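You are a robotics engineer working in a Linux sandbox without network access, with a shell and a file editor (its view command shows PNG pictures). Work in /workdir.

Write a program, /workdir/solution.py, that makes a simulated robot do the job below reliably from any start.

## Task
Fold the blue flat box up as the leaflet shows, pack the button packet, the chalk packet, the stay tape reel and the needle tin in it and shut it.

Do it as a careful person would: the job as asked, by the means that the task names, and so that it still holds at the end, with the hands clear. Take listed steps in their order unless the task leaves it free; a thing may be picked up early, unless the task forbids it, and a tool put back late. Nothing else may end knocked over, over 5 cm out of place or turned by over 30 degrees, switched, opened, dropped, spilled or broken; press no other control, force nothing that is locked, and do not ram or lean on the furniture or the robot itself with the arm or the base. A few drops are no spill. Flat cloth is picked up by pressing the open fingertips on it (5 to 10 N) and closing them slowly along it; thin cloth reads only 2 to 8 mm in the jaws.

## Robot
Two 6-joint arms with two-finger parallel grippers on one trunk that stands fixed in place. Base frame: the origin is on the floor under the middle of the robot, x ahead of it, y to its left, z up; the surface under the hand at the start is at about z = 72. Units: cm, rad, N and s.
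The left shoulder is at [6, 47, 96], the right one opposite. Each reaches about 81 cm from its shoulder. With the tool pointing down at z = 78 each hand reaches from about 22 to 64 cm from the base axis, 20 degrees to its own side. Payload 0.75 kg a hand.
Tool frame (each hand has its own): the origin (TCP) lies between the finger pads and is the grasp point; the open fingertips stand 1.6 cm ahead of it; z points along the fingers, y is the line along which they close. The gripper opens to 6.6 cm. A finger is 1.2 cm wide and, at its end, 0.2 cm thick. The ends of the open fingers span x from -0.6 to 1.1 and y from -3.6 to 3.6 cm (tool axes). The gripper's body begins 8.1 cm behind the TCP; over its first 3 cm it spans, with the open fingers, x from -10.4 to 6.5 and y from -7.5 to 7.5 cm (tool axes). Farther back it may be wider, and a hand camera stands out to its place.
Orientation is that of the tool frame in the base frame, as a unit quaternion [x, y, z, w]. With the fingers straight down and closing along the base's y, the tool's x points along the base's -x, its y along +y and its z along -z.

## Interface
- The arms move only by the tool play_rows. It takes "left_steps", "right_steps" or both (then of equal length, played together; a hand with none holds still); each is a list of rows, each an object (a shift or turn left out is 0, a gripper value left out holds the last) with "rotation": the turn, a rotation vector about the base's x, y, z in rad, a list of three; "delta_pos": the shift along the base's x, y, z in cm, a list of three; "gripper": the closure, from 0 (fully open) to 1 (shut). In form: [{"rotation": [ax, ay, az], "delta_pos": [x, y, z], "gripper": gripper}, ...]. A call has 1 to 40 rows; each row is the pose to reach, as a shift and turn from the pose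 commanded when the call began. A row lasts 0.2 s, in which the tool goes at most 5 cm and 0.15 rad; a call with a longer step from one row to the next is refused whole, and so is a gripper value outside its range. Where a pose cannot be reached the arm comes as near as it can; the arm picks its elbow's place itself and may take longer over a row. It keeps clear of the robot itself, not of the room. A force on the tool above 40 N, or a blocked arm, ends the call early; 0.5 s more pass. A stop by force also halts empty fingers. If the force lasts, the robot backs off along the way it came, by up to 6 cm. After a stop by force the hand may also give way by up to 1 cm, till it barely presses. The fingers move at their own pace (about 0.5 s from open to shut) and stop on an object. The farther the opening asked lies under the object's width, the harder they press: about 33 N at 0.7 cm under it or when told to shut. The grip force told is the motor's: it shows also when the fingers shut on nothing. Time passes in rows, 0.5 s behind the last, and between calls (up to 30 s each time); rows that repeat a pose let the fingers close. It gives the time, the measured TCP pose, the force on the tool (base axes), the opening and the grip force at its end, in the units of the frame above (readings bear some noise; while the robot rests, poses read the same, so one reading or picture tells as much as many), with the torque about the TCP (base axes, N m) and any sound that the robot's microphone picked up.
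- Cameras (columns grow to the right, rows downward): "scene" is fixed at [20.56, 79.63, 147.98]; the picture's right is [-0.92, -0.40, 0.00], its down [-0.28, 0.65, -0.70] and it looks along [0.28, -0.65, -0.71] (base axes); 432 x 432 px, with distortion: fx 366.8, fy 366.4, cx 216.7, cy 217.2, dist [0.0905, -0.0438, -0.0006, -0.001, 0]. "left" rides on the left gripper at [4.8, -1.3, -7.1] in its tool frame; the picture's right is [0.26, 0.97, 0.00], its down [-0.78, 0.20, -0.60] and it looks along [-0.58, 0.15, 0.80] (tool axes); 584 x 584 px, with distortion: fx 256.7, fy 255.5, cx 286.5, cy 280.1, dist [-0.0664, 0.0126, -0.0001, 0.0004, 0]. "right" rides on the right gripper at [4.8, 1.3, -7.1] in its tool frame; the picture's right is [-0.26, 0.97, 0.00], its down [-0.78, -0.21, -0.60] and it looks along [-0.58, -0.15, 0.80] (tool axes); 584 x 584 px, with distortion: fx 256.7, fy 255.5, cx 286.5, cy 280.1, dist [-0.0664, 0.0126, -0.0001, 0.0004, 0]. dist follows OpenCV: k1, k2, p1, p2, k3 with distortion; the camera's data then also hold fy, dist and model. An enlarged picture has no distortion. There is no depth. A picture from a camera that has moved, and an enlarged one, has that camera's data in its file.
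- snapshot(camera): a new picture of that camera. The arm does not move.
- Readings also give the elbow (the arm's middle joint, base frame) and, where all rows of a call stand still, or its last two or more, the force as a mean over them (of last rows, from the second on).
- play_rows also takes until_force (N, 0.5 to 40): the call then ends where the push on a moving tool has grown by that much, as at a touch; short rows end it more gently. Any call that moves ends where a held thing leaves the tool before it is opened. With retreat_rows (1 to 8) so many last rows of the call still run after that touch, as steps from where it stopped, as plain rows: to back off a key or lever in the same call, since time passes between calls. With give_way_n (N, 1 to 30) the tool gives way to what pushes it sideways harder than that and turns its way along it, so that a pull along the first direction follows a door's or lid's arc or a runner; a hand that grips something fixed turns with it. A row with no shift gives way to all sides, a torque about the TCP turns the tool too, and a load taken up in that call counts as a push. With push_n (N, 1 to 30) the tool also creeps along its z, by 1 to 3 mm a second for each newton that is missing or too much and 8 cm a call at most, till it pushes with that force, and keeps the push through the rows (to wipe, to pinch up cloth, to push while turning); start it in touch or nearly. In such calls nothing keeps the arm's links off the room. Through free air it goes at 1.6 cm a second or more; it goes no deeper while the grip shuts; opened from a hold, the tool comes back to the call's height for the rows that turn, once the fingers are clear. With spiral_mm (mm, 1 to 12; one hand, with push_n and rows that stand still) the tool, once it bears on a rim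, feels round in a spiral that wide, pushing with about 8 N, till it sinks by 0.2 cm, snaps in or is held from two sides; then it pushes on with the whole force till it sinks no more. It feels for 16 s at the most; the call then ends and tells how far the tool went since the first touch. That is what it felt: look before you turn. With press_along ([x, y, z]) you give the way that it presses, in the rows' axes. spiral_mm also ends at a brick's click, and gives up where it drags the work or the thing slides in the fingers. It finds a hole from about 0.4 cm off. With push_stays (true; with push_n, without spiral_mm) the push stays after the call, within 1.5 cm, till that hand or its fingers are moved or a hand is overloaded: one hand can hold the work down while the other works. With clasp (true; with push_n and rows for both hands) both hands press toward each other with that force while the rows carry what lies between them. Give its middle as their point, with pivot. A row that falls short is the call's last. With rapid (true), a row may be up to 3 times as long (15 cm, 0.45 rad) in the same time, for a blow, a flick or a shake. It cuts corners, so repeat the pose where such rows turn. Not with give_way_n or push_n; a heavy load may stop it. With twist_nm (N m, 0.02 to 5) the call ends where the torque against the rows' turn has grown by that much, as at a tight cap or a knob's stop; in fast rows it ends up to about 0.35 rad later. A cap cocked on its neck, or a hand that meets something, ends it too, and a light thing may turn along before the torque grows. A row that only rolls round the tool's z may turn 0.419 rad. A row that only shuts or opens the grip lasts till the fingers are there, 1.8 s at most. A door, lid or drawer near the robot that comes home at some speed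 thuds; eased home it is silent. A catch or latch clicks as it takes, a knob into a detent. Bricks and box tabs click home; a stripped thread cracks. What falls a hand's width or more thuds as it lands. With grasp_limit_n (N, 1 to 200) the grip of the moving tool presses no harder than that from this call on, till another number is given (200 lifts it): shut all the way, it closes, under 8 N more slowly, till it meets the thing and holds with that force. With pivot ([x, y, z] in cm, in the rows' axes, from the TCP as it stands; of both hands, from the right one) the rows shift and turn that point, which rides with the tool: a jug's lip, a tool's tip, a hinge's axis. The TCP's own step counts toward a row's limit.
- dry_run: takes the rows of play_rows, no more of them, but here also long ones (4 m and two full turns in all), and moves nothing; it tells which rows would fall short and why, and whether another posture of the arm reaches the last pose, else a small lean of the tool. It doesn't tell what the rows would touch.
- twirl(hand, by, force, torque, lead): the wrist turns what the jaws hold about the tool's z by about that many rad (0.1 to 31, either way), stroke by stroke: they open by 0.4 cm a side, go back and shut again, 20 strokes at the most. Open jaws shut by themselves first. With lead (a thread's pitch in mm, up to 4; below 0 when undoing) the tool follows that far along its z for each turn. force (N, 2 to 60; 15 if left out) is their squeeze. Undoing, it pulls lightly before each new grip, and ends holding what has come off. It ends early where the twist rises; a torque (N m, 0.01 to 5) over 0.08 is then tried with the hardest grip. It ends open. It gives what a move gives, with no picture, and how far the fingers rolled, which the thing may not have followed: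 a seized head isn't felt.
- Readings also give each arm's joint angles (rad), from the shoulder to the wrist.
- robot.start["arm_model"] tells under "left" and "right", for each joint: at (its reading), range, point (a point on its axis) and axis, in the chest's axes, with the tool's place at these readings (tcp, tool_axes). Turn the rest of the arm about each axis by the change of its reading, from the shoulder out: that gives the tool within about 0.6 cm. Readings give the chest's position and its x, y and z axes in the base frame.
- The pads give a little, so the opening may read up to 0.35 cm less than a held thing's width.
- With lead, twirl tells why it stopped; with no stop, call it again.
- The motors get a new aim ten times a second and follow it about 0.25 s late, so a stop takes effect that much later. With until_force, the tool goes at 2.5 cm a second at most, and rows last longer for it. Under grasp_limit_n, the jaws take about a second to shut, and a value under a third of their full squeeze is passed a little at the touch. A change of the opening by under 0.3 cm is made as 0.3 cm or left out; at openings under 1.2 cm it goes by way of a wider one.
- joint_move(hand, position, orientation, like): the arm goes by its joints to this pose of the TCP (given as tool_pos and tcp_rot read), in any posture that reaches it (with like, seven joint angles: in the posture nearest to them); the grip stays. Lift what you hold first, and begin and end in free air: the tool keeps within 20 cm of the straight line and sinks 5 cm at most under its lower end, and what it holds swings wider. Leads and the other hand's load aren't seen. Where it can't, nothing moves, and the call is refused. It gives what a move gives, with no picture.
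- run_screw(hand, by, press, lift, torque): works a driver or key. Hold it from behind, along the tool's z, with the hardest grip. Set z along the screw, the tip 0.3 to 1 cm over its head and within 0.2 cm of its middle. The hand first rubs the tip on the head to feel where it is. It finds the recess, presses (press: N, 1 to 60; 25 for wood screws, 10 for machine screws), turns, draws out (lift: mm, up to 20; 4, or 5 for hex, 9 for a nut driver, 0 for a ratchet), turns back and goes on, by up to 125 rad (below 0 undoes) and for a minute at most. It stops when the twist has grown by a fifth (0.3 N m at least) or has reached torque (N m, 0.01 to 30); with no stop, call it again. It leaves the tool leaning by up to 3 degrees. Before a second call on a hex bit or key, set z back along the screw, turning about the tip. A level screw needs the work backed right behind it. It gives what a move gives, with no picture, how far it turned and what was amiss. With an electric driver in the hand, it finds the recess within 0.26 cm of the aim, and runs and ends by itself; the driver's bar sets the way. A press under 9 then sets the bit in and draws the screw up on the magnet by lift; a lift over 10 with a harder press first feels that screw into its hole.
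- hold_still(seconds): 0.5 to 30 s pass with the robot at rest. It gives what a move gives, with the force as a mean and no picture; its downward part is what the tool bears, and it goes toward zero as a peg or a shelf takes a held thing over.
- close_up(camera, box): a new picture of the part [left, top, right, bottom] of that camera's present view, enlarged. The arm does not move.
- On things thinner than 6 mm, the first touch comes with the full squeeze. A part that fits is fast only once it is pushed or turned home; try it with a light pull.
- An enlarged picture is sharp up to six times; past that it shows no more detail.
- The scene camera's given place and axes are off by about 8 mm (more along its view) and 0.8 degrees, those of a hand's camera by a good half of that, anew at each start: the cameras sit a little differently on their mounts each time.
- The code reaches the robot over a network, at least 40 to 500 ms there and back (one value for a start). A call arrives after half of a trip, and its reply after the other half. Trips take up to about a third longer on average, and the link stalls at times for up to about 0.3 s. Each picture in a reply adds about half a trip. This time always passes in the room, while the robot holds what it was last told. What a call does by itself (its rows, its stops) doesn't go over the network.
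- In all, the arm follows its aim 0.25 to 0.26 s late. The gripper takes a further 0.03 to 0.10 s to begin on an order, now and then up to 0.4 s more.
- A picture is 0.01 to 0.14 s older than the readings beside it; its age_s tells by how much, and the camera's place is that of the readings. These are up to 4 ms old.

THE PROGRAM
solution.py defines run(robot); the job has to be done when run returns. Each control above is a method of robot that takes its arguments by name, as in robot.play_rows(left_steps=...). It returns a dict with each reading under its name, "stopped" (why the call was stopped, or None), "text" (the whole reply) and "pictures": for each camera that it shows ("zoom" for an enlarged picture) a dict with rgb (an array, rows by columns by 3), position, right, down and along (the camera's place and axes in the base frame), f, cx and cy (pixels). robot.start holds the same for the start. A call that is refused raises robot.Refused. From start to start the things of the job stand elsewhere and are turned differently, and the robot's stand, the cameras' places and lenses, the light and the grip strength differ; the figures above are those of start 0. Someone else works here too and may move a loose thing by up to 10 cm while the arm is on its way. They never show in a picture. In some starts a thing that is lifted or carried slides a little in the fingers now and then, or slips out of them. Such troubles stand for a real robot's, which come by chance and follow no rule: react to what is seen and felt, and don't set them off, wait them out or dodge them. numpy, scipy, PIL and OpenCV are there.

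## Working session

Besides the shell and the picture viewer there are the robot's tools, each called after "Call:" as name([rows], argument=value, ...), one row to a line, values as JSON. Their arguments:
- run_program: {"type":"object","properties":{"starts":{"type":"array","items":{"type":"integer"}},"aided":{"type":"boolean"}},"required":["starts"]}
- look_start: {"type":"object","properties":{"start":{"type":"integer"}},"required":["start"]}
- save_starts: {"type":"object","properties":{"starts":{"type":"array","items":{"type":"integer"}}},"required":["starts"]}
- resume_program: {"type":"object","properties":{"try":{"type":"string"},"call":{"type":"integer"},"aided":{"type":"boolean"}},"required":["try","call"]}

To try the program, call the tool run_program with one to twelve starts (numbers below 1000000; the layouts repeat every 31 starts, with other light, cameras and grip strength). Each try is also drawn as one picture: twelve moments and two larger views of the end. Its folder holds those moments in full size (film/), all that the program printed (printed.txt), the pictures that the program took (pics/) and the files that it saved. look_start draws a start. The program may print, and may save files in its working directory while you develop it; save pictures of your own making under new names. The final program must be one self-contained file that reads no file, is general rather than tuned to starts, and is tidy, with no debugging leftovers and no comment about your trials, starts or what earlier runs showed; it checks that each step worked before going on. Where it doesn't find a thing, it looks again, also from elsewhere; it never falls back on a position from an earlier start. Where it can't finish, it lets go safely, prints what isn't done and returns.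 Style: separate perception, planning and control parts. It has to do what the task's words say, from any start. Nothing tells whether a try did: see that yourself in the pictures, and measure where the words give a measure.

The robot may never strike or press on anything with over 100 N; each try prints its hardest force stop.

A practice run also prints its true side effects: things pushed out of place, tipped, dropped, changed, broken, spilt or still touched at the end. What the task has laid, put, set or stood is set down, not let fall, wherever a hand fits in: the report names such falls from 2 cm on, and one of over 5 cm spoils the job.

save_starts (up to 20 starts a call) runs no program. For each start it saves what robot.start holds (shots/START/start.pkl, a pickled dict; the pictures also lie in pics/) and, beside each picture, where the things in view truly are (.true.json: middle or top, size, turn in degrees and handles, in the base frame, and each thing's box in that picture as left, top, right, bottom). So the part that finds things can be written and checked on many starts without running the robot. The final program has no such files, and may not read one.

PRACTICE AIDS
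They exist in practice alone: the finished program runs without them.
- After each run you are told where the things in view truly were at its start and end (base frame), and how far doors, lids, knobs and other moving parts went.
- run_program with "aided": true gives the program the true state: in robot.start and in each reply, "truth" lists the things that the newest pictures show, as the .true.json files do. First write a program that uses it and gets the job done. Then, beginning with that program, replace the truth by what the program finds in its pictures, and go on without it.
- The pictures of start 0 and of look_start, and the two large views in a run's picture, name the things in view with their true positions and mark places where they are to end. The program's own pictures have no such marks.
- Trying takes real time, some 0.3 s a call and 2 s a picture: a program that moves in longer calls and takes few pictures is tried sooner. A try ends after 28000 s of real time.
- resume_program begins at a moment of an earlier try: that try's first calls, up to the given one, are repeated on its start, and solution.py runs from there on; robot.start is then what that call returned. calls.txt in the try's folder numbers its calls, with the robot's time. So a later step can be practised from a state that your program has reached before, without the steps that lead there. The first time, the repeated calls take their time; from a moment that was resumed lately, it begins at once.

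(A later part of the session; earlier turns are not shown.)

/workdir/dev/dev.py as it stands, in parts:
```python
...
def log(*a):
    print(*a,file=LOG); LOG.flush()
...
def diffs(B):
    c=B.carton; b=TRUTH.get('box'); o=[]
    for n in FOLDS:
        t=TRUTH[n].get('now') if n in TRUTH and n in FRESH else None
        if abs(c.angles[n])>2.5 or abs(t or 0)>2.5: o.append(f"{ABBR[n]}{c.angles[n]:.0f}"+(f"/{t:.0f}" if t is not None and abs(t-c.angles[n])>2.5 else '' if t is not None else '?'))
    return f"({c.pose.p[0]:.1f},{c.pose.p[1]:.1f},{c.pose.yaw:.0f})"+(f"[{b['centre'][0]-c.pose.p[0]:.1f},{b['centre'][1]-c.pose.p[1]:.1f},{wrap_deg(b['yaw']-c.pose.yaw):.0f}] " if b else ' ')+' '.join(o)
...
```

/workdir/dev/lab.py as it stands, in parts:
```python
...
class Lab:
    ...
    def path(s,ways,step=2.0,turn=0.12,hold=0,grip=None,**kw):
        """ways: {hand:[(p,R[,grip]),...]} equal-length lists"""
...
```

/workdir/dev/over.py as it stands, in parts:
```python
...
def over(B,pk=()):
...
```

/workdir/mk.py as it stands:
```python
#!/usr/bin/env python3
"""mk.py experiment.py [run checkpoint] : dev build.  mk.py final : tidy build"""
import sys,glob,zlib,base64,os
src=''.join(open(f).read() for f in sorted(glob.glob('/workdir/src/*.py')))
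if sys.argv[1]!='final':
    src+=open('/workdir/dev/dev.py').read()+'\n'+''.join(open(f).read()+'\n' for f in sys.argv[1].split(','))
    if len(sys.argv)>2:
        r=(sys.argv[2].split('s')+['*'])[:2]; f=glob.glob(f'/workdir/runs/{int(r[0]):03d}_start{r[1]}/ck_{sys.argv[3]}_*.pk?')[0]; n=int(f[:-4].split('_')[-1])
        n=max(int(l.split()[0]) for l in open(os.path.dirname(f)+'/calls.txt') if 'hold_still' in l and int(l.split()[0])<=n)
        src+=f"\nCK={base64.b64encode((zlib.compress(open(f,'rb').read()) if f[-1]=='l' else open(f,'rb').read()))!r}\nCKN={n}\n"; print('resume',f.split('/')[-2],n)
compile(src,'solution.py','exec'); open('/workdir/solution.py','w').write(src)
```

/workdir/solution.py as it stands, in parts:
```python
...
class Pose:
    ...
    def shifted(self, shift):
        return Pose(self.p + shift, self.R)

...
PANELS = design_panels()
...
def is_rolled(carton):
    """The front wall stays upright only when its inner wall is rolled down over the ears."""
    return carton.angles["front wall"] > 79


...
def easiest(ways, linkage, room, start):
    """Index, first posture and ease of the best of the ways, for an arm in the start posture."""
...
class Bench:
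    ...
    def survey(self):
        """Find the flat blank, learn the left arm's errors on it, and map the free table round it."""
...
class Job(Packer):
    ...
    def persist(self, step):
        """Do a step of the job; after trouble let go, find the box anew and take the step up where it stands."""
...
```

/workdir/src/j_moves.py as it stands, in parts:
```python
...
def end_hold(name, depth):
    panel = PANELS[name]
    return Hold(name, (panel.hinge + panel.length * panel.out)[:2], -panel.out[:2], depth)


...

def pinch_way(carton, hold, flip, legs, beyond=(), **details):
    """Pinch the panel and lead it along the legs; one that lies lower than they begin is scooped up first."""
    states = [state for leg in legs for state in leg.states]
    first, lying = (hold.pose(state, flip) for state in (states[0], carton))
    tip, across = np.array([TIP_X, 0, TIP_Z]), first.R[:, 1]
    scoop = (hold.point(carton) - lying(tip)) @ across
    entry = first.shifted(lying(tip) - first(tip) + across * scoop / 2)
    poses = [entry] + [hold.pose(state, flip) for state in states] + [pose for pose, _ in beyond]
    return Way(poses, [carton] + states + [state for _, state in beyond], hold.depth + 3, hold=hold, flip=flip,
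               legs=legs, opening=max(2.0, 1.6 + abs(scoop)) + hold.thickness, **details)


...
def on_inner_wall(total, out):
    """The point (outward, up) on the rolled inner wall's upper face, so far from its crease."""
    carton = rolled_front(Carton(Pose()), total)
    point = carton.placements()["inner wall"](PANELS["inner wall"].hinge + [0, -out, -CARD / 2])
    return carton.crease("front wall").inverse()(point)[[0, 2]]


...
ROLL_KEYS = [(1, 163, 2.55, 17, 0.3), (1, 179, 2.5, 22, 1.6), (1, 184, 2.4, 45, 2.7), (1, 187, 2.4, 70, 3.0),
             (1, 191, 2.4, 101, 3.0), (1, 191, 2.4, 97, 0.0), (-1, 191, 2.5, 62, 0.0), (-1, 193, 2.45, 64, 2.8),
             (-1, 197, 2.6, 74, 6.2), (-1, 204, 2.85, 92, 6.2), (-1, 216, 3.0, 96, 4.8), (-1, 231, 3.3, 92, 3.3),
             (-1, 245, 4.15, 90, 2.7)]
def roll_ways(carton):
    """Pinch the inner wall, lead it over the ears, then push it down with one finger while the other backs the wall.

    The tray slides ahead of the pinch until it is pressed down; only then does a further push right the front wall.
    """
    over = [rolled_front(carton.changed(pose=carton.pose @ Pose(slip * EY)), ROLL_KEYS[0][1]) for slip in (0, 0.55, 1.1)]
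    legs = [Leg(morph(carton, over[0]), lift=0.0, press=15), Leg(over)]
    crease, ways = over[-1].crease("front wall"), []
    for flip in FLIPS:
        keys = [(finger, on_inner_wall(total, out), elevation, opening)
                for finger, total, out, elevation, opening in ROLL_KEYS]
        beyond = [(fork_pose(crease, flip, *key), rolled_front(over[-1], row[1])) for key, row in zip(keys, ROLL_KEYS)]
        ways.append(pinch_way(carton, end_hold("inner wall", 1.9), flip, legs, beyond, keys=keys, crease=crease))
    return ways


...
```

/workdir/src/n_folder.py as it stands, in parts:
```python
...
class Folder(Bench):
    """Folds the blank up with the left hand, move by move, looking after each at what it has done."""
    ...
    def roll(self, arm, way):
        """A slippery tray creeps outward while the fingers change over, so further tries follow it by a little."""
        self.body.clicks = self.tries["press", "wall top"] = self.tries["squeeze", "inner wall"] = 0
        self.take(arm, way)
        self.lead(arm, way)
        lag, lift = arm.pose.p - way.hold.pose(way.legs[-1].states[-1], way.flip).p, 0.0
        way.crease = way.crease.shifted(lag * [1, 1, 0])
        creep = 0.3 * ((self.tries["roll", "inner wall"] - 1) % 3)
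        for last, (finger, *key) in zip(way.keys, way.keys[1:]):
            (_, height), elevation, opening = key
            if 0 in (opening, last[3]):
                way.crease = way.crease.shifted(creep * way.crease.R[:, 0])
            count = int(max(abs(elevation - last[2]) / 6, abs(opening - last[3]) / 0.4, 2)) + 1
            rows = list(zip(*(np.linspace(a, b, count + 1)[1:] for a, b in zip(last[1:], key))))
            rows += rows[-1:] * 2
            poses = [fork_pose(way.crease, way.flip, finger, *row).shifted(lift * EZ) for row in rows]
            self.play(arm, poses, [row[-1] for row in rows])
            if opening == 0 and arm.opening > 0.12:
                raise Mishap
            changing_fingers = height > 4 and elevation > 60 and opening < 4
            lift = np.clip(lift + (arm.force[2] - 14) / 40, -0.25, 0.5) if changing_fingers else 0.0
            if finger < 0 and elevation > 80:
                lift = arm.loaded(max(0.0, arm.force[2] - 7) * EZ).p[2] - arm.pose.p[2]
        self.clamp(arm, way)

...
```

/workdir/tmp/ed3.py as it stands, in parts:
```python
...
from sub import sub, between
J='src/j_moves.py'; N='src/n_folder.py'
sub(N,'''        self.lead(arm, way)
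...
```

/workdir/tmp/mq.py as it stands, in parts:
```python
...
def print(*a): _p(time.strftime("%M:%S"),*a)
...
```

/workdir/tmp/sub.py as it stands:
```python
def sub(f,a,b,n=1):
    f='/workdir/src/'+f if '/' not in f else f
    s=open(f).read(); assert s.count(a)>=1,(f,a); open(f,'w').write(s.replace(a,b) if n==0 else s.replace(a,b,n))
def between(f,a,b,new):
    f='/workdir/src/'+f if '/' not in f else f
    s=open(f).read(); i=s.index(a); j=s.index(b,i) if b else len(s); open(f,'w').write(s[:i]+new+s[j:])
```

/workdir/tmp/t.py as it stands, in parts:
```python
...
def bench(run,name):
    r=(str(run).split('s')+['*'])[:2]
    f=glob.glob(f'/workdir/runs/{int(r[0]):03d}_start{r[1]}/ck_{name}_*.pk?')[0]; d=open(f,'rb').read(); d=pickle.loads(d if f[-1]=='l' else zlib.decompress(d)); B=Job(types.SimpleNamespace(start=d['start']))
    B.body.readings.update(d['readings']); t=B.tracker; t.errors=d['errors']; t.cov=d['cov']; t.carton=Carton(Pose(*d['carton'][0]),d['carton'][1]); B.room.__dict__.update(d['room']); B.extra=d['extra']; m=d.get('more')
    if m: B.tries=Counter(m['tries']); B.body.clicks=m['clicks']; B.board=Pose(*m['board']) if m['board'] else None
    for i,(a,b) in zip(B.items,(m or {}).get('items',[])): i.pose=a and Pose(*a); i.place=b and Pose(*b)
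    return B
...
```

```bash
cd /workdir && for d in runs/050_*; do echo $d $(stat -c %y $d/solution.py | cut -c12-19) $(stat -c %y $d/calls.txt | cut -c12-19) $(wc -l < $d/calls.txt) $(grep -o "real [0-9]*" $d/log.txt 2>/dev/null); done; for d in runs/088_*; do stat -c %y $d/calls.txt | cut -c12-19; done
python3 - <<'E'
import sys; sys.path.insert(0,'tmp')
from sub import sub,between
sub('n_folder.py',"""        creep = 0.3 * ((self.tries["roll", "inner wall"] - 1) % 3)
""","")
sub('n_folder.py',"""            if 0 in (opening, last[3]):
                way.crease = way.crease.shifted(creep * way.crease.R[:, 0])
""","")
sub('n_folder.py','''        """A slippery tray creeps outward while the fingers change over, so further tries follow it by a little."""
''',"")
sub('j_moves.py','''end_hold("inner wall", 1.9), flip, legs, beyond''','''hold, flip, legs, beyond''')
sub('j_moves.py','''    crease, ways = over[-1].crease("front wall"), []
''','''    hold = end_hold("inner wall", PANELS["inner wall"].length - ROLL_KEYS[0][2])
    crease, ways = over[-1].crease("front wall"), []
''')
E
cat > dev/rollx.py <<'E'
TAIL=[(-1,224,2.55,96,4.6),(-1,236,3.1,92,3.3),(-1,245,4.15,90,2.7)]
V={'deep':[(1,161,1.65,19,0.3),(1,179,1.6,23,1.9),(1,184,1.55,45,3.3),(1,187,1.55,70,3.9),(1,191,1.55,101,3.9),(1,191,1.55,97,0.0),(-1,191,1.6,62,0.0),(-1,198,1.6,64,2.8),(-1,205,1.7,74,6.2),(-1,214,2.0,92,6.0)]+TAIL,
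   'deepflat':[(1,161,1.65,19,0.3),(1,177,1.6,23,1.9),(1,180,1.55,45,3.3),(1,181,1.55,70,3.9),(1,183,1.55,103,3.9),(1,183,1.55,100,0.0),(-1,183,1.6,64,0.0),(-1,188,1.6,66,2.8),(-1,197,1.65,76,5.8),(-1,212,1.95,92,5.8)]+TAIL,
   'deeplow':[(1,161,1.65,19,0.3),(1,179,1.6,23,1.9),(1,186,1.55,45,3.3),(1,193,1.55,70,3.9),(1,199,1.6,98,3.9),(1,201,1.6,94,0.0),(-1,203,1.6,56,0.0),(-1,207,1.6,58,2.8),(-1,211,1.7,72,5.8),(-1,218,2.0,92,5.8)]+TAIL}
ORDER=['deepflat','deep','deeplow','deep','deepflat','deep']
EARS=[e for e in EARS if 'front' in e]
_roll=Folder.roll; _clamp=Folder.clamp; _next=next_move; NR=[0]
def next_move(*a):
    ROLL_KEYS[:]=V[ORDER[min(NR[0],len(ORDER)-1)]]; return _next(*a)
def roll(B,arm,way):
    name=ORDER[min(NR[0],len(ORDER)-1)]; NR[0]+=1; log('VARIANT',name); B.partial=NR[0]<3
    if B.partial: way.keys=way.keys[:10]
    _roll(B,arm,way)
def clamp(B,arm,way):
    if getattr(B,'partial',0): B.partial=0; raise Mishap
    _clamp(B,arm,way)
Folder.roll=roll; Folder.clamp=clamp
T0=time.time()
STOP[0]=lambda B,move: is_rolled(B.carton) or NR[0]>=5 or time.time()-T0>1500
def experiment(B):
    B.survey(); log(diffs(B)); B.persist(B.fold)
_run=run
def run(robot):
    _run(robot); raise SystemError('end of the roll experiment')
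E
./mk.py dev/pk.py,dev/rollx.py; cat > tmp/q.py <<'E'
from t import *
exec(open('/workdir/dev/rollx.py').read().split('ORDER')[0]); old=list(ROLL_KEYS)
for run,name in (('86s97','m17'),('86s98','m18')):
    B=bench(run,name); c=B.carton; L=B.left
    for n,k in [('old',old),*V.items()]:
        ROLL_KEYS[:]=k; print(n,easiest(roll_ways(c),L.linkage,B.room,L.joints)[2])
for n,k in [('old',old),*V.items()]: print(n,' '.join('%.1f,%.1f'%tuple(on_inner_wall(r[1],r[2])) for r in k))
E
cd tmp; python3 q.py; cd ..; python3 -c "import solution"
```

```text
runs/050_start0 01:47:27 00:00:00 21 real 38
runs/050_start10 01:47:46 00:00:00 21 real 45
runs/050_start14 01:47:43 00:00:00 21 real 42
runs/050_start15 01:47:27 00:00:00 21 real 43
runs/050_start3 01:47:24 00:00:00 21 real 38
runs/050_start8 01:47:28 00:00:00 21 real 45
00:00:00
00:00:00
00:00:00
00:00:00
old 0.7739882797828169
deep 0.8389613348917859
deepflat 0.8390553136611775
deeplow 0.8386631082653389
old 0.9136866691673413
deep 0.932255131113278
deepflat 0.9059220364353239
deeplow 0.8859161709032004
old -3.0,6.0 -3.1,5.2 -3.0,5.0 -3.0,4.8 -3.0,4.6 -3.0,4.6 -3.1,4.6 -3.1,4.5 -3.2,4.3 -3.3,3.9 -3.2,3.2 -2.9,2.3 -2.6,1.1
deep -2.1,5.8 -2.2,5.2 -2.2,5.0 -2.2,4.9 -2.2,4.8 -2.2,4.8 -2.2,4.8 -2.2,4.6 -2.3,4.3 -2.4,3.9 -2.6,3.2 -2.6,2.3 -2.6,1.1
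deepflat -2.1,5.8 -2.2,5.3 -2.2,5.2 -2.2,5.1 -2.2,5.1 -2.2,5.1 -2.2,5.1 -2.2,4.9 -2.3,4.6 -2.4,4.0 -2.6,3.2 -2.6,2.3 -2.6,1.1
deeplow -2.1,5.8 -2.2,5.2 -2.2,5.0 -2.2,4.7 -2.2,4.5 -2.2,4.5 -2.2,4.4 -2.2,4.3 -2.2,4.1 -2.4,3.7 -2.6,3.2 -2.6,2.3 -2.6,1.1
```

```bash
cd /workdir && sed -i "s/^T0=time.time()/T0=$(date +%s)/; s/time.time()-T0>1500/time.time()-T0>1680/; s/^def experiment(B):/def experiment(B):\n    log('began',round(time.time()-T0))\n    if time.time()-T0>400: return/" dev/rollx.py && tail -12 dev/rollx.py && ./mk.py dev/pk.py,dev/rollx.py && python3 -c "import solution"
```

```text
    if getattr(B,'partial',0): B.partial=0; raise Mishap
    _clamp(B,arm,way)
Folder.roll=roll; Folder.clamp=clamp
T0=1798802223
STOP[0]=lambda B,move: is_rolled(B.carton) or NR[0]>=5 or time.time()-T0>1680
def experiment(B):
    log('began',round(time.time()-T0))
    if time.time()-T0>400: return
    B.survey(); log(diffs(B)); B.persist(B.fold)
_run=run
def run(robot):
    _run(robot); raise SystemError('end of the roll experiment')
```

Call:
run_program(starts=[23,98,21,64,22,97], aided=true)

```text
start 23: the program crashed; ended at 1130 s after 574 calls; force stops 1, the hardest at 54 N; side effects: none; picture: runs/090_start23/film.png
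truly, at the start (base frame, cm): blue flat box middle [35.6, 14.9, 72.1], turned -69.0 degrees; button packet middle [33.0, -17.6, 73.6], turned -166.0 degrees; blue flat box inside top [35.8, 14.9, 72.3], turned -69.0 degrees; chalk packet middle [26.6, -28.0, 73.6], turned -166.0 degrees; stay tape reel middle [24.6, -19.6, 73.6], turned -166.0 degrees; needle tin middle [35.0, -26.0, 73.6], turned -166.0 degrees; trimmings board middle [29.8, -22.8, 72.4], turned -166.0 degrees; blue flat box front wall middle [26.5, 11.4, 72.1], turned to -0.0 degrees (shut 90.0, open 0.0); blue flat box right side middle [39.7, 4.1, 72.1], turned to 0.0 degrees (shut 90.0, open 0.0); blue flat box wall top middle [24.0, 10.5, 72.1], turned to -0.0 degrees (shut 90.0, open 0.0); blue flat box right front ear middle [30.4, 0.6, 72.1], turned to -0.0 degrees (shut 90.0, open 0.0); blue flat box inner wall middle [21.5, 9.5, 72.1], turned to 0.0 degrees (shut 90.0, open 0.0); blue flat box back wall middle [44.8, 18.3, 72.1], turned to -0.0 degrees (shut 90.0, open 0.0); blue flat box left side middle [31.6, 25.6, 72.1], turned to 0.0 degrees (shut 90.0, open 0.0); blue flat box right back ear middle [48.8, 7.5, 72.1], turned to 0.0 degrees (shut 90.0, open 0.0); blue flat box left front ear middle [22.2, 22.1, 72.1], turned to -0.0 degrees (shut 90.0, open 0.0)
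truly, at the end (base frame, cm): blue flat box middle [38.1, 31.3, 72.2], turned -155.0 degrees; button packet middle [32.8, -19.4, 73.6], turned -166.0 degrees; blue flat box inside top [38.2, 31.1, 72.3], turned -155.0 degrees; chalk packet middle [26.4, -29.8, 73.6], turned -167.0 degrees; stay tape reel middle [24.5, -21.1, 73.6], turned -167.0 degrees; needle tin middle [34.8, -27.8, 73.6], turned -166.0 degrees; blue flat box left front ear middle [41.1, 40.5, 74.8], turned to 88.1 degrees (shut 90.0, open 0.0); blue flat box inner wall middle [34.5, 39.1, 78.4], turned to 7.8 degrees (shut 90.0, open 0.0); blue flat box wall top middle [33.9, 40.5, 76.2], turned to 65.2 degrees (shut 90.0, open 0.0); blue flat box left side middle [46.7, 35.2, 74.5], turned to 83.7 degrees (shut 90.0, open 0.0); blue flat box front wall middle [34.4, 39.3, 74.0], turned to 52.5 degrees (shut 90.0, open 0.0); blue flat box left back ear middle [50.8, 26.4, 74.5], turned to -1.0 degrees (shut 90.0, open 0.0); blue flat box right side middle [29.6, 27.4, 74.5], turned to 84.5 degrees (shut 90.0, open 0.0); blue flat box back wall middle [42.2, 22.4, 72.1], turned to -0.0 degrees (shut 90.0, open 0.0); pressing cloth middle [54.4, 65.1, 74.4], its own corners [[53.4, 63.0, 73.7], [47.0, 75.5, 73.1], [50.7, 73.8, 75.0], [68.2, 54.8, 72.1]], 28% lying open; blue flat box right back ear middle [33.7, 18.5, 74.5], turned to -0.8 degrees (shut 90.0, open 0.0)
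truly, parts that move: blue flat box front wall turns from 90 (shut) to 0 (open) degrees: -0 at the start, -0 to 91.4 on the way, 52.5 at the end; blue flat box right side turns from 90 (shut) to 0 (open) degrees: 0 at the start, 0 to 141.2 on the way, 84.5 at the end; blue flat box wall top turns from 90 (shut) to 0 (open) degrees: -0 at the start, -0 to 111.5 on the way, 65.2 at the end; blue flat box right front ear turns from 90 (shut) to 0 (open) degrees: -0 at the start, -10.6 to 151.6 on the way, 88.2 at the end; blue flat box inner wall turns from 90 (shut) to 0 (open) degrees: 0 at the start, -3.4 to 14.7 on the way, 7.8 at the end; blue flat box back wall turns from 90 (shut) to 0 (open) degrees: -0 at the start, -1.5 to 0.6 on the way, -0 at the end; blue flat box left side turns from 90 (shut) to 0 (open) degrees: 0 at the start, 0 to 139.9 on the way, 83.7 at the end; blue flat box right back ear turns from 90 (shut) to 0 (open) degrees: 0 at the start, -10.8 to 0 on the way, -0.8 at the end
Traceback (most recent call last):
  File "solution.py", line 2941, in run
    _run(robot); raise SystemError('end of the roll experiment')
                 ^^^^^^^^^^^^^^^^^^^^^^^^^^^^^^^^^^^^^^^^^^^^^^^
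SystemError: end of the roll experiment

start 98: the program crashed; ended at 898 s after 479 calls; force stops 0; side effects: none; picture: runs/090_start98/film.png
truly, at the start (base frame, cm): blue flat box middle [42.1, 18.7, 72.1], turned -25.0 degrees; button packet middle [38.5, -17.8, 73.6], turned -119.0 degrees; blue flat box inside top [42.2, 18.8, 72.3], turned -25.0 degrees; chalk packet middle [41.8, -29.6, 73.6], turned -119.0 degrees; stay tape reel middle [34.3, -25.3, 73.6], turned -119.0 degrees; needle tin middle [46.0, -22.1, 73.6], turned -119.0 degrees; blue flat box wall top middle [36.9, 7.3, 72.1], turned to -0.0 degrees (shut 90.0, open 0.0); blue flat box inner wall middle [35.8, 4.9, 72.1], turned to 0.0 degrees (shut 90.0, open 0.0); blue flat box front wall middle [38.1, 9.8, 72.1], turned to -0.0 degrees (shut 90.0, open 0.0); blue flat box left front ear middle [27.5, 14.4, 72.1], turned to -0.0 degrees (shut 90.0, open 0.0); trimmings board middle [40.1, -23.7, 72.4], turned -119.0 degrees; blue flat box right front ear middle [48.4, 4.8, 72.1], turned to -0.0 degrees (shut 90.0, open 0.0); blue flat box left side middle [31.6, 23.5, 72.1], turned to 0.0 degrees (shut 90.0, open 0.0); blue flat box right side middle [52.6, 13.9, 72.1], turned to 0.0 degrees (shut 90.0, open 0.0); blue flat box back wall middle [46.2, 27.6, 72.1], turned to -0.0 degrees (shut 90.0, open 0.0); blue flat box left back ear middle [35.7, 32.3, 72.1], turned to 0.0 degrees (shut 90.0, open 0.0)
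truly, at the end (base frame, cm): blue flat box middle [34.9, 39.5, 72.2], turned -157.0 degrees; button packet middle [38.5, -17.8, 73.6], turned -119.0 degrees; blue flat box inside top [35.0, 39.3, 72.3], turned -157.0 degrees; chalk packet middle [41.8, -29.6, 73.6], turned -119.0 degrees; stay tape reel middle [34.3, -25.3, 73.6], turned -119.0 degrees; needle tin middle [46.0, -22.1, 73.6], turned -119.0 degrees; blue flat box inner wall middle [30.5, 50.0, 77.6], turned to 21.1 degrees (shut 90.0, open 0.0); blue flat box left front ear middle [38.2, 48.6, 74.8], turned to 89.2 degrees (shut 90.0, open 0.0); blue flat box left side middle [43.6, 43.1, 74.5], turned to 83.8 degrees (shut 90.0, open 0.0); blue flat box wall top middle [30.5, 50.1, 74.9], turned to 42.8 degrees (shut 90.0, open 0.0); blue flat box front wall middle [31.3, 48.2, 73.4], turned to 31.4 degrees (shut 90.0, open 0.0); blue flat box right front ear middle [26.2, 43.6, 74.8], turned to 88.7 degrees (shut 90.0, open 0.0); blue flat box right side middle [26.2, 35.9, 74.5], turned to 84.1 degrees (shut 90.0, open 0.0); blue flat box left back ear middle [47.4, 34.1, 74.5], turned to -0.9 degrees (shut 90.0, open 0.0); blue flat box back wall middle [38.7, 30.5, 72.2], turned to -0.0 degrees (shut 90.0, open 0.0); blue flat box right back ear middle [29.9, 26.9, 74.5], turned to -1.0 degrees (shut 90.0, open 0.0)
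truly, parts that move: blue flat box wall top turns from 90 (shut) to 0 (open) degrees: -0 at the start, -0 to 95.3 on the way, 42.8 at the end; blue flat box inner wall turns from 90 (shut) to 0 (open) degrees: 0 at the start, -0.4 to 59.9 on the way, 21.1 at the end; blue flat box front wall turns from 90 (shut) to 0 (open) degrees: -0 at the start, -0.1 to 90.7 on the way, 31.4 at the end; blue flat box left front ear turns from 90 (shut) to 0 (open) degrees: -0 at the start, -8.6 to 150.7 on the way, 89.2 at the end; blue flat box right front ear turns from 90 (shut) to 0 (open) degrees: -0 at the start, -9.7 to 149.8 on the way, 88.7 at the end; blue flat box left side turns from 90 (shut) to 0 (open) degrees: 0 at the start, 0 to 140.3 on the way, 83.8 at the end; blue flat box right side turns from 90 (shut) to 0 (open) degrees: 0 at the start, 0 to 140.8 on the way, 84.1 at the end; blue flat box back wall turns from 90 (shut) to 0 (open) degrees: -0 at the start, -1.3 to 0.8 on the way, -0 at the end
Traceback (most recent call last):
  File "solution.py", line 2941, in run
    _run(robot); raise SystemError('end of the roll experiment')
                 ^^^^^^^^^^^^^^^^^^^^^^^^^^^^^^^^^^^^^^^^^^^^^^^
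SystemError: end of the roll experiment

start 21: the program crashed; ended at 1101 s after 571 calls; force stops 2, the hardest at 59 N; side effects: none; picture: runs/090_start21/film.png
truly, at the start (base frame, cm): blue flat box middle [38.4, 33.6, 72.1], turned -4.0 degrees; button packet middle [47.8, -8.1, 73.6], turned 58.0 degrees; blue flat box inside top [38.5, 33.8, 72.3], turned -4.0 degrees; chalk packet middle [45.0, 3.7, 73.6], turned 58.0 degrees; stay tape reel middle [52.3, -0.8, 73.6], turned 58.0 degrees; needle tin middle [40.5, -3.6, 73.6], turned 58.0 degrees; trimmings board middle [46.4, -2.2, 72.4], turned 58.0 degrees; blue flat box front wall middle [37.7, 23.9, 72.1], turned to -0.0 degrees (shut 90.0, open 0.0); blue flat box left side middle [27.0, 34.5, 72.1], turned to 0.0 degrees (shut 90.0, open 0.0); blue flat box left front ear middle [26.2, 24.5, 72.1], turned to -0.0 degrees (shut 90.0, open 0.0); blue flat box wall top middle [37.5, 21.2, 72.1], turned to -0.0 degrees (shut 90.0, open 0.0); blue flat box inner wall middle [37.3, 18.5, 72.1], turned to 0.0 degrees (shut 90.0, open 0.0); blue flat box back wall middle [39.2, 43.4, 72.1], turned to -0.0 degrees (shut 90.0, open 0.0); blue flat box left back ear middle [27.7, 44.1, 72.1], turned to 0.0 degrees (shut 90.0, open 0.0); blue flat box right side middle [49.9, 32.8, 72.1], turned to 0.0 degrees (shut 90.0, open 0.0); blue flat box right front ear middle [49.2, 22.8, 72.1], turned to -0.0 degrees (shut 90.0, open 0.0)
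truly, at the end (base frame, cm): blue flat box middle [34.7, 37.2, 72.2], turned -161.0 degrees; button packet middle [47.9, -8.9, 73.6], turned 57.0 degrees; blue flat box inside top [34.7, 37.0, 72.3], turned -161.0 degrees; chalk packet middle [45.3, 3.0, 73.6], turned 58.0 degrees; stay tape reel middle [52.5, -1.6, 73.6], turned 58.0 degrees; needle tin middle [40.7, -4.3, 73.6], turned 57.0 degrees; blue flat box left side middle [43.4, 40.1, 74.5], turned to 88.7 degrees (shut 90.0, open 0.0); blue flat box wall top middle [32.3, 43.9, 76.9], turned to 79.0 degrees (shut 90.0, open 0.0); blue flat box left back ear middle [46.5, 31.0, 74.5], turned to -0.8 degrees (shut 90.0, open 0.0); blue flat box back wall middle [37.8, 27.9, 72.2], turned to -0.0 degrees (shut 90.0, open 0.0); blue flat box inner wall middle [32.5, 43.5, 74.7], turned to 99.9 degrees (shut 90.0, open 0.0); blue flat box front wall middle [32.2, 44.2, 74.5], turned to 89.5 degrees (shut 90.0, open 0.0); blue flat box left front ear middle [38.3, 45.9, 74.6], turned to 89.6 degrees (shut 90.0, open 0.0); blue flat box right side middle [25.9, 34.2, 74.5], turned to 88.7 degrees (shut 90.0, open 0.0); blue flat box right back ear middle [29.1, 25.0, 74.5], turned to -1.0 degrees (shut 90.0, open 0.0); blue flat box right front ear middle [26.4, 41.8, 74.6], turned to 89.6 degrees (shut 90.0, open 0.0)
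truly, parts that move: blue flat box front wall turns from 90 (shut) to 0 (open) degrees: -0 at the start, -0 to 91.5 on the way, 89.5 at the end; blue flat box left side turns from 90 (shut) to 0 (open) degrees: 0 at the start, 0 to 140.3 on the way, 88.7 at the end; blue flat box left front ear turns from 90 (shut) to 0 (open) degrees: -0 at the start, -8.6 to 150.1 on the way, 89.6 at the end; blue flat box wall top turns from 90 (shut) to 0 (open) degrees: -0 at the start, -0 to 97.3 on the way, 79 at the end; blue flat box inner wall turns from 90 (shut) to 0 (open) degrees: 0 at the start, -3 to 108.1 on the way, 99.9 at the end; blue flat box back wall turns from 90 (shut) to 0 (open) degrees: -0 at the start, -1.9 to 1.1 on the way, -0 at the end; blue flat box left back ear turns from 90 (shut) to 0 (open) degrees: 0 at the start, -8.9 to 0 on the way, -0.8 at the end; blue flat box right side turns from 90 (shut) to 0 (open) degrees: 0 at the start, 0 to 140.9 on the way, 88.7 at the end
Traceback (most recent call last):
  File "solution.py", line 2941, in run
    _run(robot); raise SystemError('end of the roll experiment')
                 ^^^^^^^^^^^^^^^^^^^^^^^^^^^^^^^^^^^^^^^^^^^^^^^
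SystemError: end of the roll experiment

start 64: the program crashed; ended at 955 s after 474 calls; force stops 1, the hardest at 40 N; side effects: none; picture: runs/090_start64/film.png
truly, at the start (base frame, cm): blue flat box middle [41.8, 26.8, 72.1], turned -20.0 degrees; button packet middle [40.3, -6.9, 73.6], turned -167.0 degrees; blue flat box inside top [41.8, 26.9, 72.3], turned -20.0 degrees; chalk packet middle [33.9, -17.3, 73.6], turned -167.0 degrees; stay tape reel middle [31.9, -8.9, 73.6], turned -167.0 degrees; needle tin middle [42.3, -15.3, 73.6], turned -167.0 degrees; trimmings board middle [37.1, -12.1, 72.4], turned -167.0 degrees; blue flat box inner wall middle [36.6, 12.6, 72.1], turned to 0.0 degrees (shut 90.0, open 0.0); blue flat box wall top middle [37.5, 15.0, 72.1], turned to -0.0 degrees (shut 90.0, open 0.0); blue flat box front wall middle [38.4, 17.6, 72.1], turned to -0.0 degrees (shut 90.0, open 0.0); blue flat box left front ear middle [27.6, 21.3, 72.1], turned to -0.0 degrees (shut 90.0, open 0.0); blue flat box right front ear middle [49.2, 13.5, 72.1], turned to -0.0 degrees (shut 90.0, open 0.0); blue flat box left side middle [30.9, 30.7, 72.1], turned to 0.0 degrees (shut 90.0, open 0.0); blue flat box right side middle [52.6, 22.9, 72.1], turned to 0.0 degrees (shut 90.0, open 0.0); blue flat box back wall middle [45.1, 36.0, 72.1], turned to -0.0 degrees (shut 90.0, open 0.0); blue flat box left back ear middle [34.2, 39.8, 72.1], turned to 0.0 degrees (shut 90.0, open 0.0)
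truly, at the end (base frame, cm): blue flat box middle [37.7, 32.8, 72.2], turned 158.0 degrees; button packet middle [40.3, -6.9, 73.6], turned -167.0 degrees; blue flat box inside top [37.7, 32.6, 72.3], turned 158.0 degrees; chalk packet middle [33.9, -17.3, 73.6], turned -167.0 degrees; stay tape reel middle [31.9, -8.9, 73.6], turned -167.0 degrees; needle tin middle [42.3, -15.3, 73.6], turned -167.0 degrees; blue flat box inner wall middle [41.0, 41.0, 78.6], turned to 6.9 degrees (shut 90.0, open 0.0); blue flat box left side middle [46.4, 29.2, 74.5], turned to 83.9 degrees (shut 90.0, open 0.0); blue flat box left front ear middle [46.5, 37.1, 74.8], turned to 86.0 degrees (shut 90.0, open 0.0); blue flat box wall top middle [41.5, 42.1, 76.2], turned to 58.6 degrees (shut 90.0, open 0.0); blue flat box front wall middle [41.0, 40.9, 74.0], turned to 53.2 degrees (shut 90.0, open 0.0); blue flat box right front ear middle [34.4, 42.0, 74.8], turned to 85.3 degrees (shut 90.0, open 0.0); blue flat box left back ear middle [42.8, 20.2, 74.5], turned to -0.9 degrees (shut 90.0, open 0.0); blue flat box right side middle [29.0, 36.3, 74.5], turned to 83.9 degrees (shut 90.0, open 0.0); blue flat box back wall middle [34.1, 23.7, 72.2], turned to -0.0 degrees (shut 90.0, open 0.0); blue flat box right back ear middle [25.3, 27.3, 74.5], turned to -0.9 degrees (shut 90.0, open 0.0)
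truly, parts that move: blue flat box inner wall turns from 90 (shut) to 0 (open) degrees: 0 at the start, -1.7 to 19.8 on the way, 6.9 at the end; blue flat box wall top turns from 90 (shut) to 0 (open) degrees: -0 at the start, -0 to 99 on the way, 58.6 at the end; blue flat box front wall turns from 90 (shut) to 0 (open) degrees: -0 at the start, -0 to 92.3 on the way, 53.2 at the end; blue flat box left front ear turns from 90 (shut) to 0 (open) degrees: -0 at the start, -8.8 to 151.6 on the way, 86 at the end; blue flat box right front ear turns from 90 (shut) to 0 (open) degrees: -0 at the start, -8.9 to 149 on the way, 85.3 at the end; blue flat box left side turns from 90 (shut) to 0 (open) degrees: 0 at the start, 0 to 140.4 on the way, 83.9 at the end; blue flat box right side turns from 90 (shut) to 0 (open) degrees: 0 at the start, 0 to 140.4 on the way, 83.9 at the end; blue flat box back wall turns from 90 (shut) to 0 (open) degrees: -0 at the start, -2.5 to 1.4 on the way, -0 at the end
Traceback (most recent call last):
  File "solution.py", line 2941, in run
    _run(robot); raise SystemError('end of the roll experiment')
                 ^^^^^^^^^^^^^^^^^^^^^^^^^^^^^^^^^^^^^^^^^^^^^^^
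SystemError: end of the roll experiment

start 22: the program crashed; ended at 847 s after 490 calls; force stops 2, the hardest at 44 N; side effects: none; picture: runs/090_start22/film.png
truly, at the start (base frame, cm): blue flat box middle [38.2, 23.4, 72.1], turned -79.0 degrees; button packet middle [48.8, -7.5, 73.6], turned 143.0 degrees; blue flat box inside top [38.4, 23.4, 72.3], turned -79.0 degrees; chalk packet middle [36.8, -9.2, 73.6], turned 143.0 degrees; stay tape reel middle [42.0, -2.4, 73.6], turned 143.0 degrees; needle tin middle [43.7, -14.4, 73.6], turned 143.0 degrees; blue flat box back wall middle [47.8, 25.3, 72.1], turned to -0.0 degrees (shut 90.0, open 0.0); blue flat box right side middle [40.4, 12.1, 72.1], turned to 0.0 degrees (shut 90.0, open 0.0); blue flat box front wall middle [28.6, 21.6, 72.1], turned to -0.0 degrees (shut 90.0, open 0.0); blue flat box right back ear middle [50.0, 14.0, 72.1], turned to 0.0 degrees (shut 90.0, open 0.0); blue flat box wall top middle [26.0, 21.0, 72.1], turned to -0.0 degrees (shut 90.0, open 0.0); blue flat box left side middle [36.1, 34.7, 72.1], turned to 0.0 degrees (shut 90.0, open 0.0); blue flat box right front ear middle [30.6, 10.2, 72.1], turned to -0.0 degrees (shut 90.0, open 0.0); blue flat box inner wall middle [23.4, 20.5, 72.1], turned to 0.0 degrees (shut 90.0, open 0.0); blue flat box left back ear middle [45.6, 36.5, 72.1], turned to 0.0 degrees (shut 90.0, open 0.0); blue flat box left front ear middle [26.2, 32.8, 72.1], turned to -0.0 degrees (shut 90.0, open 0.0)
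truly, at the end (base frame, cm): blue flat box middle [37.3, 45.3, 72.2], turned -32.0 degrees; button packet middle [48.8, -7.5, 73.6], turned 143.0 degrees; blue flat box inside top [37.4, 45.5, 72.3], turned -32.0 degrees; chalk packet middle [36.8, -9.2, 73.6], turned 143.0 degrees; stay tape reel middle [42.0, -2.4, 73.6], turned 143.0 degrees; needle tin middle [43.7, -14.4, 73.6], turned 143.0 degrees; blue flat box wall top middle [33.5, 39.3, 76.9], turned to 79.7 degrees (shut 90.0, open 0.0); blue flat box inner wall middle [33.7, 39.6, 74.7], turned to 99.2 degrees (shut 90.0, open 0.0); blue flat box front wall middle [33.3, 39.0, 74.5], turned to 89.5 degrees (shut 90.0, open 0.0); blue flat box left front ear middle [28.2, 42.7, 74.6], turned to 89.6 degrees (shut 90.0, open 0.0); blue flat box right front ear middle [38.8, 36.0, 74.6], turned to 89.6 degrees (shut 90.0, open 0.0); blue flat box left side middle [29.5, 50.2, 74.5], turned to 88.8 degrees (shut 90.0, open 0.0); blue flat box right side middle [45.1, 40.4, 74.5], turned to 88.8 degrees (shut 90.0, open 0.0); blue flat box back wall middle [42.5, 53.6, 72.2], turned to 0.2 degrees (shut 90.0, open 0.0); blue flat box left back ear middle [34.7, 58.5, 74.5], turned to -1.0 degrees (shut 90.0, open 0.0); blue flat box right back ear middle [50.3, 48.6, 74.5], turned to -0.9 degrees (shut 90.0, open 0.0)
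truly, parts that move: blue flat box back wall turns from 90 (shut) to 0 (open) degrees: -0 at the start, -3.3 to 0.8 on the way, 0.2 at the end; blue flat box right side turns from 90 (shut) to 0 (open) degrees: 0 at the start, 0 to 139.5 on the way, 88.8 at the end; blue flat box front wall turns from 90 (shut) to 0 (open) degrees: -0 at the start, -0 to 91.1 on the way, 89.5 at the end; blue flat box right back ear turns from 90 (shut) to 0 (open) degrees: 0 at the start, -7.3 to 0 on the way, -0.9 at the end; blue flat box wall top turns from 90 (shut) to 0 (open) degrees: -0 at the start, -0 to 100.3 on the way, 79.7 at the end; blue flat box left side turns from 90 (shut) to 0 (open) degrees: 0 at the start, 0 to 140.3 on the way, 88.8 at the end; blue flat box right front ear turns from 90 (shut) to 0 (open) degrees: -0 at the start, -7.1 to 148 on the way, 89.6 at the end; blue flat box inner wall turns from 90 (shut) to 0 (open) degrees: 0 at the start, -1.8 to 108.6 on the way, 99.2 at the end
Traceback (most recent call last):
  File "solution.py", line 2941, in run
    _run(robot); raise SystemError('end of the roll experiment')
                 ^^^^^^^^^^^^^^^^^^^^^^^^^^^^^^^^^^^^^^^^^^^^^^^
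SystemError: end of the roll experiment

start 97: the program crashed; ended at 976 s after 547 calls; force stops 3, the hardest at 56 N; side effects: press cloth was pushed out of place; picture: runs/090_start97/film.png
truly, at the start (base frame, cm): blue flat box middle [34.9, 21.0, 72.1], turned 29.0 degrees; button packet middle [26.9, -7.4, 73.6], turned -75.0 degrees; blue flat box inside top [34.9, 21.1, 72.3], turned 29.0 degrees; chalk packet middle [37.4, -13.4, 73.6], turned -75.0 degrees; stay tape reel middle [29.2, -15.7, 73.6], turned -75.0 degrees; needle tin middle [35.2, -5.1, 73.6], turned -75.0 degrees; trimmings board middle [32.2, -10.4, 72.4], turned -75.0 degrees; blue flat box front wall middle [39.7, 12.4, 72.1], turned to -0.0 degrees (shut 90.0, open 0.0); blue flat box wall top middle [41.0, 10.1, 72.1], turned to -0.0 degrees (shut 90.0, open 0.0); blue flat box right side middle [45.0, 26.6, 72.1], turned to 0.0 degrees (shut 90.0, open 0.0); blue flat box back wall middle [30.2, 29.5, 72.1], turned to -0.0 degrees (shut 90.0, open 0.0); blue flat box left side middle [24.9, 15.3, 72.1], turned to 0.0 degrees (shut 90.0, open 0.0); blue flat box inner wall middle [42.3, 7.8, 72.1], turned to 0.0 degrees (shut 90.0, open 0.0); blue flat box right front ear middle [49.9, 17.9, 72.1], turned to -0.0 degrees (shut 90.0, open 0.0); blue flat box left front ear middle [29.8, 6.6, 72.1], turned to -0.0 degrees (shut 90.0, open 0.0); blue flat box right back ear middle [40.2, 35.1, 72.1], turned to 0.0 degrees (shut 90.0, open 0.0)
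truly, at the end (base frame, cm): blue flat box middle [47.9, 47.9, 72.9], turned -50.0 degrees; button packet middle [26.9, -7.4, 73.6], turned -75.0 degrees; blue flat box inside top [48.0, 48.0, 73.0], turned -50.0 degrees; chalk packet middle [37.4, -13.4, 73.6], turned -75.0 degrees; stay tape reel middle [29.2, -15.7, 73.6], turned -75.0 degrees; needle tin middle [35.2, -5.1, 73.6], turned -75.0 degrees; blue flat box inner wall middle [40.4, 41.2, 78.5], turned to 12.3 degrees (shut 90.0, open 0.0); blue flat box wall top middle [39.6, 40.7, 76.0], turned to 58.6 degrees (shut 90.0, open 0.0); blue flat box front wall middle [40.9, 41.9, 74.1], turned to 42.9 degrees (shut 90.0, open 0.0); blue flat box right front ear middle [46.6, 38.1, 74.9], turned to 87.2 degrees (shut 90.0, open 0.0); blue flat box left front ear middle [38.2, 48.0, 75.6], turned to 87.3 degrees (shut 90.0, open 0.0); blue flat box right side middle [53.9, 40.6, 74.8], turned to 84.1 degrees (shut 90.0, open 0.0); blue flat box left side middle [41.8, 54.9, 75.7], turned to 84.2 degrees (shut 90.0, open 0.0); blue flat box back wall middle [55.3, 54.2, 73.3], turned to -0.5 degrees (shut 90.0, open 0.0); blue flat box right back ear middle [61.4, 46.8, 75.1], turned to -1.0 degrees (shut 90.0, open 0.0); blue flat box left back ear middle [49.2, 61.2, 76.1], turned to -1.1 degrees (shut 90.0, open 0.0)
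truly, parts that move: blue flat box front wall turns from 90 (shut) to 0 (open) degrees: -0 at the start, -0 to 91.7 on the way, 42.9 at the end; blue flat box wall top turns from 90 (shut) to 0 (open) degrees: -0 at the start, -0 to 100.4 on the way, 58.6 at the end; blue flat box right side turns from 90 (shut) to 0 (open) degrees: 0 at the start, 0 to 140.7 on the way, 84.1 at the end; blue flat box back wall turns from 90 (shut) to 0 (open) degrees: -0 at the start, -5 to 2.5 on the way, -0.5 at the end; blue flat box left side turns from 90 (shut) to 0 (open) degrees: 0 at the start, 0 to 140.7 on the way, 84.2 at the end; blue flat box inner wall turns from 90 (shut) to 0 (open) degrees: 0 at the start, -2.3 to 28.2 on the way, 12.3 at the end; blue flat box right front ear turns from 90 (shut) to 0 (open) degrees: -0 at the start, -9.4 to 151.3 on the way, 87.2 at the end; blue flat box left front ear turns from 90 (shut) to 0 (open) degrees: -0 at the start, -9.5 to 148.1 on the way, 87.3 at the end
Traceback (most recent call last):
  File "solution.py", line 2941, in run
    _run(robot); raise SystemError('end of the roll experiment')
                 ^^^^^^^^^^^^^^^^^^^^^^^^^^^^^^^^^^^^^^^^^^^^^^^
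SystemError: end of the roll experiment
```

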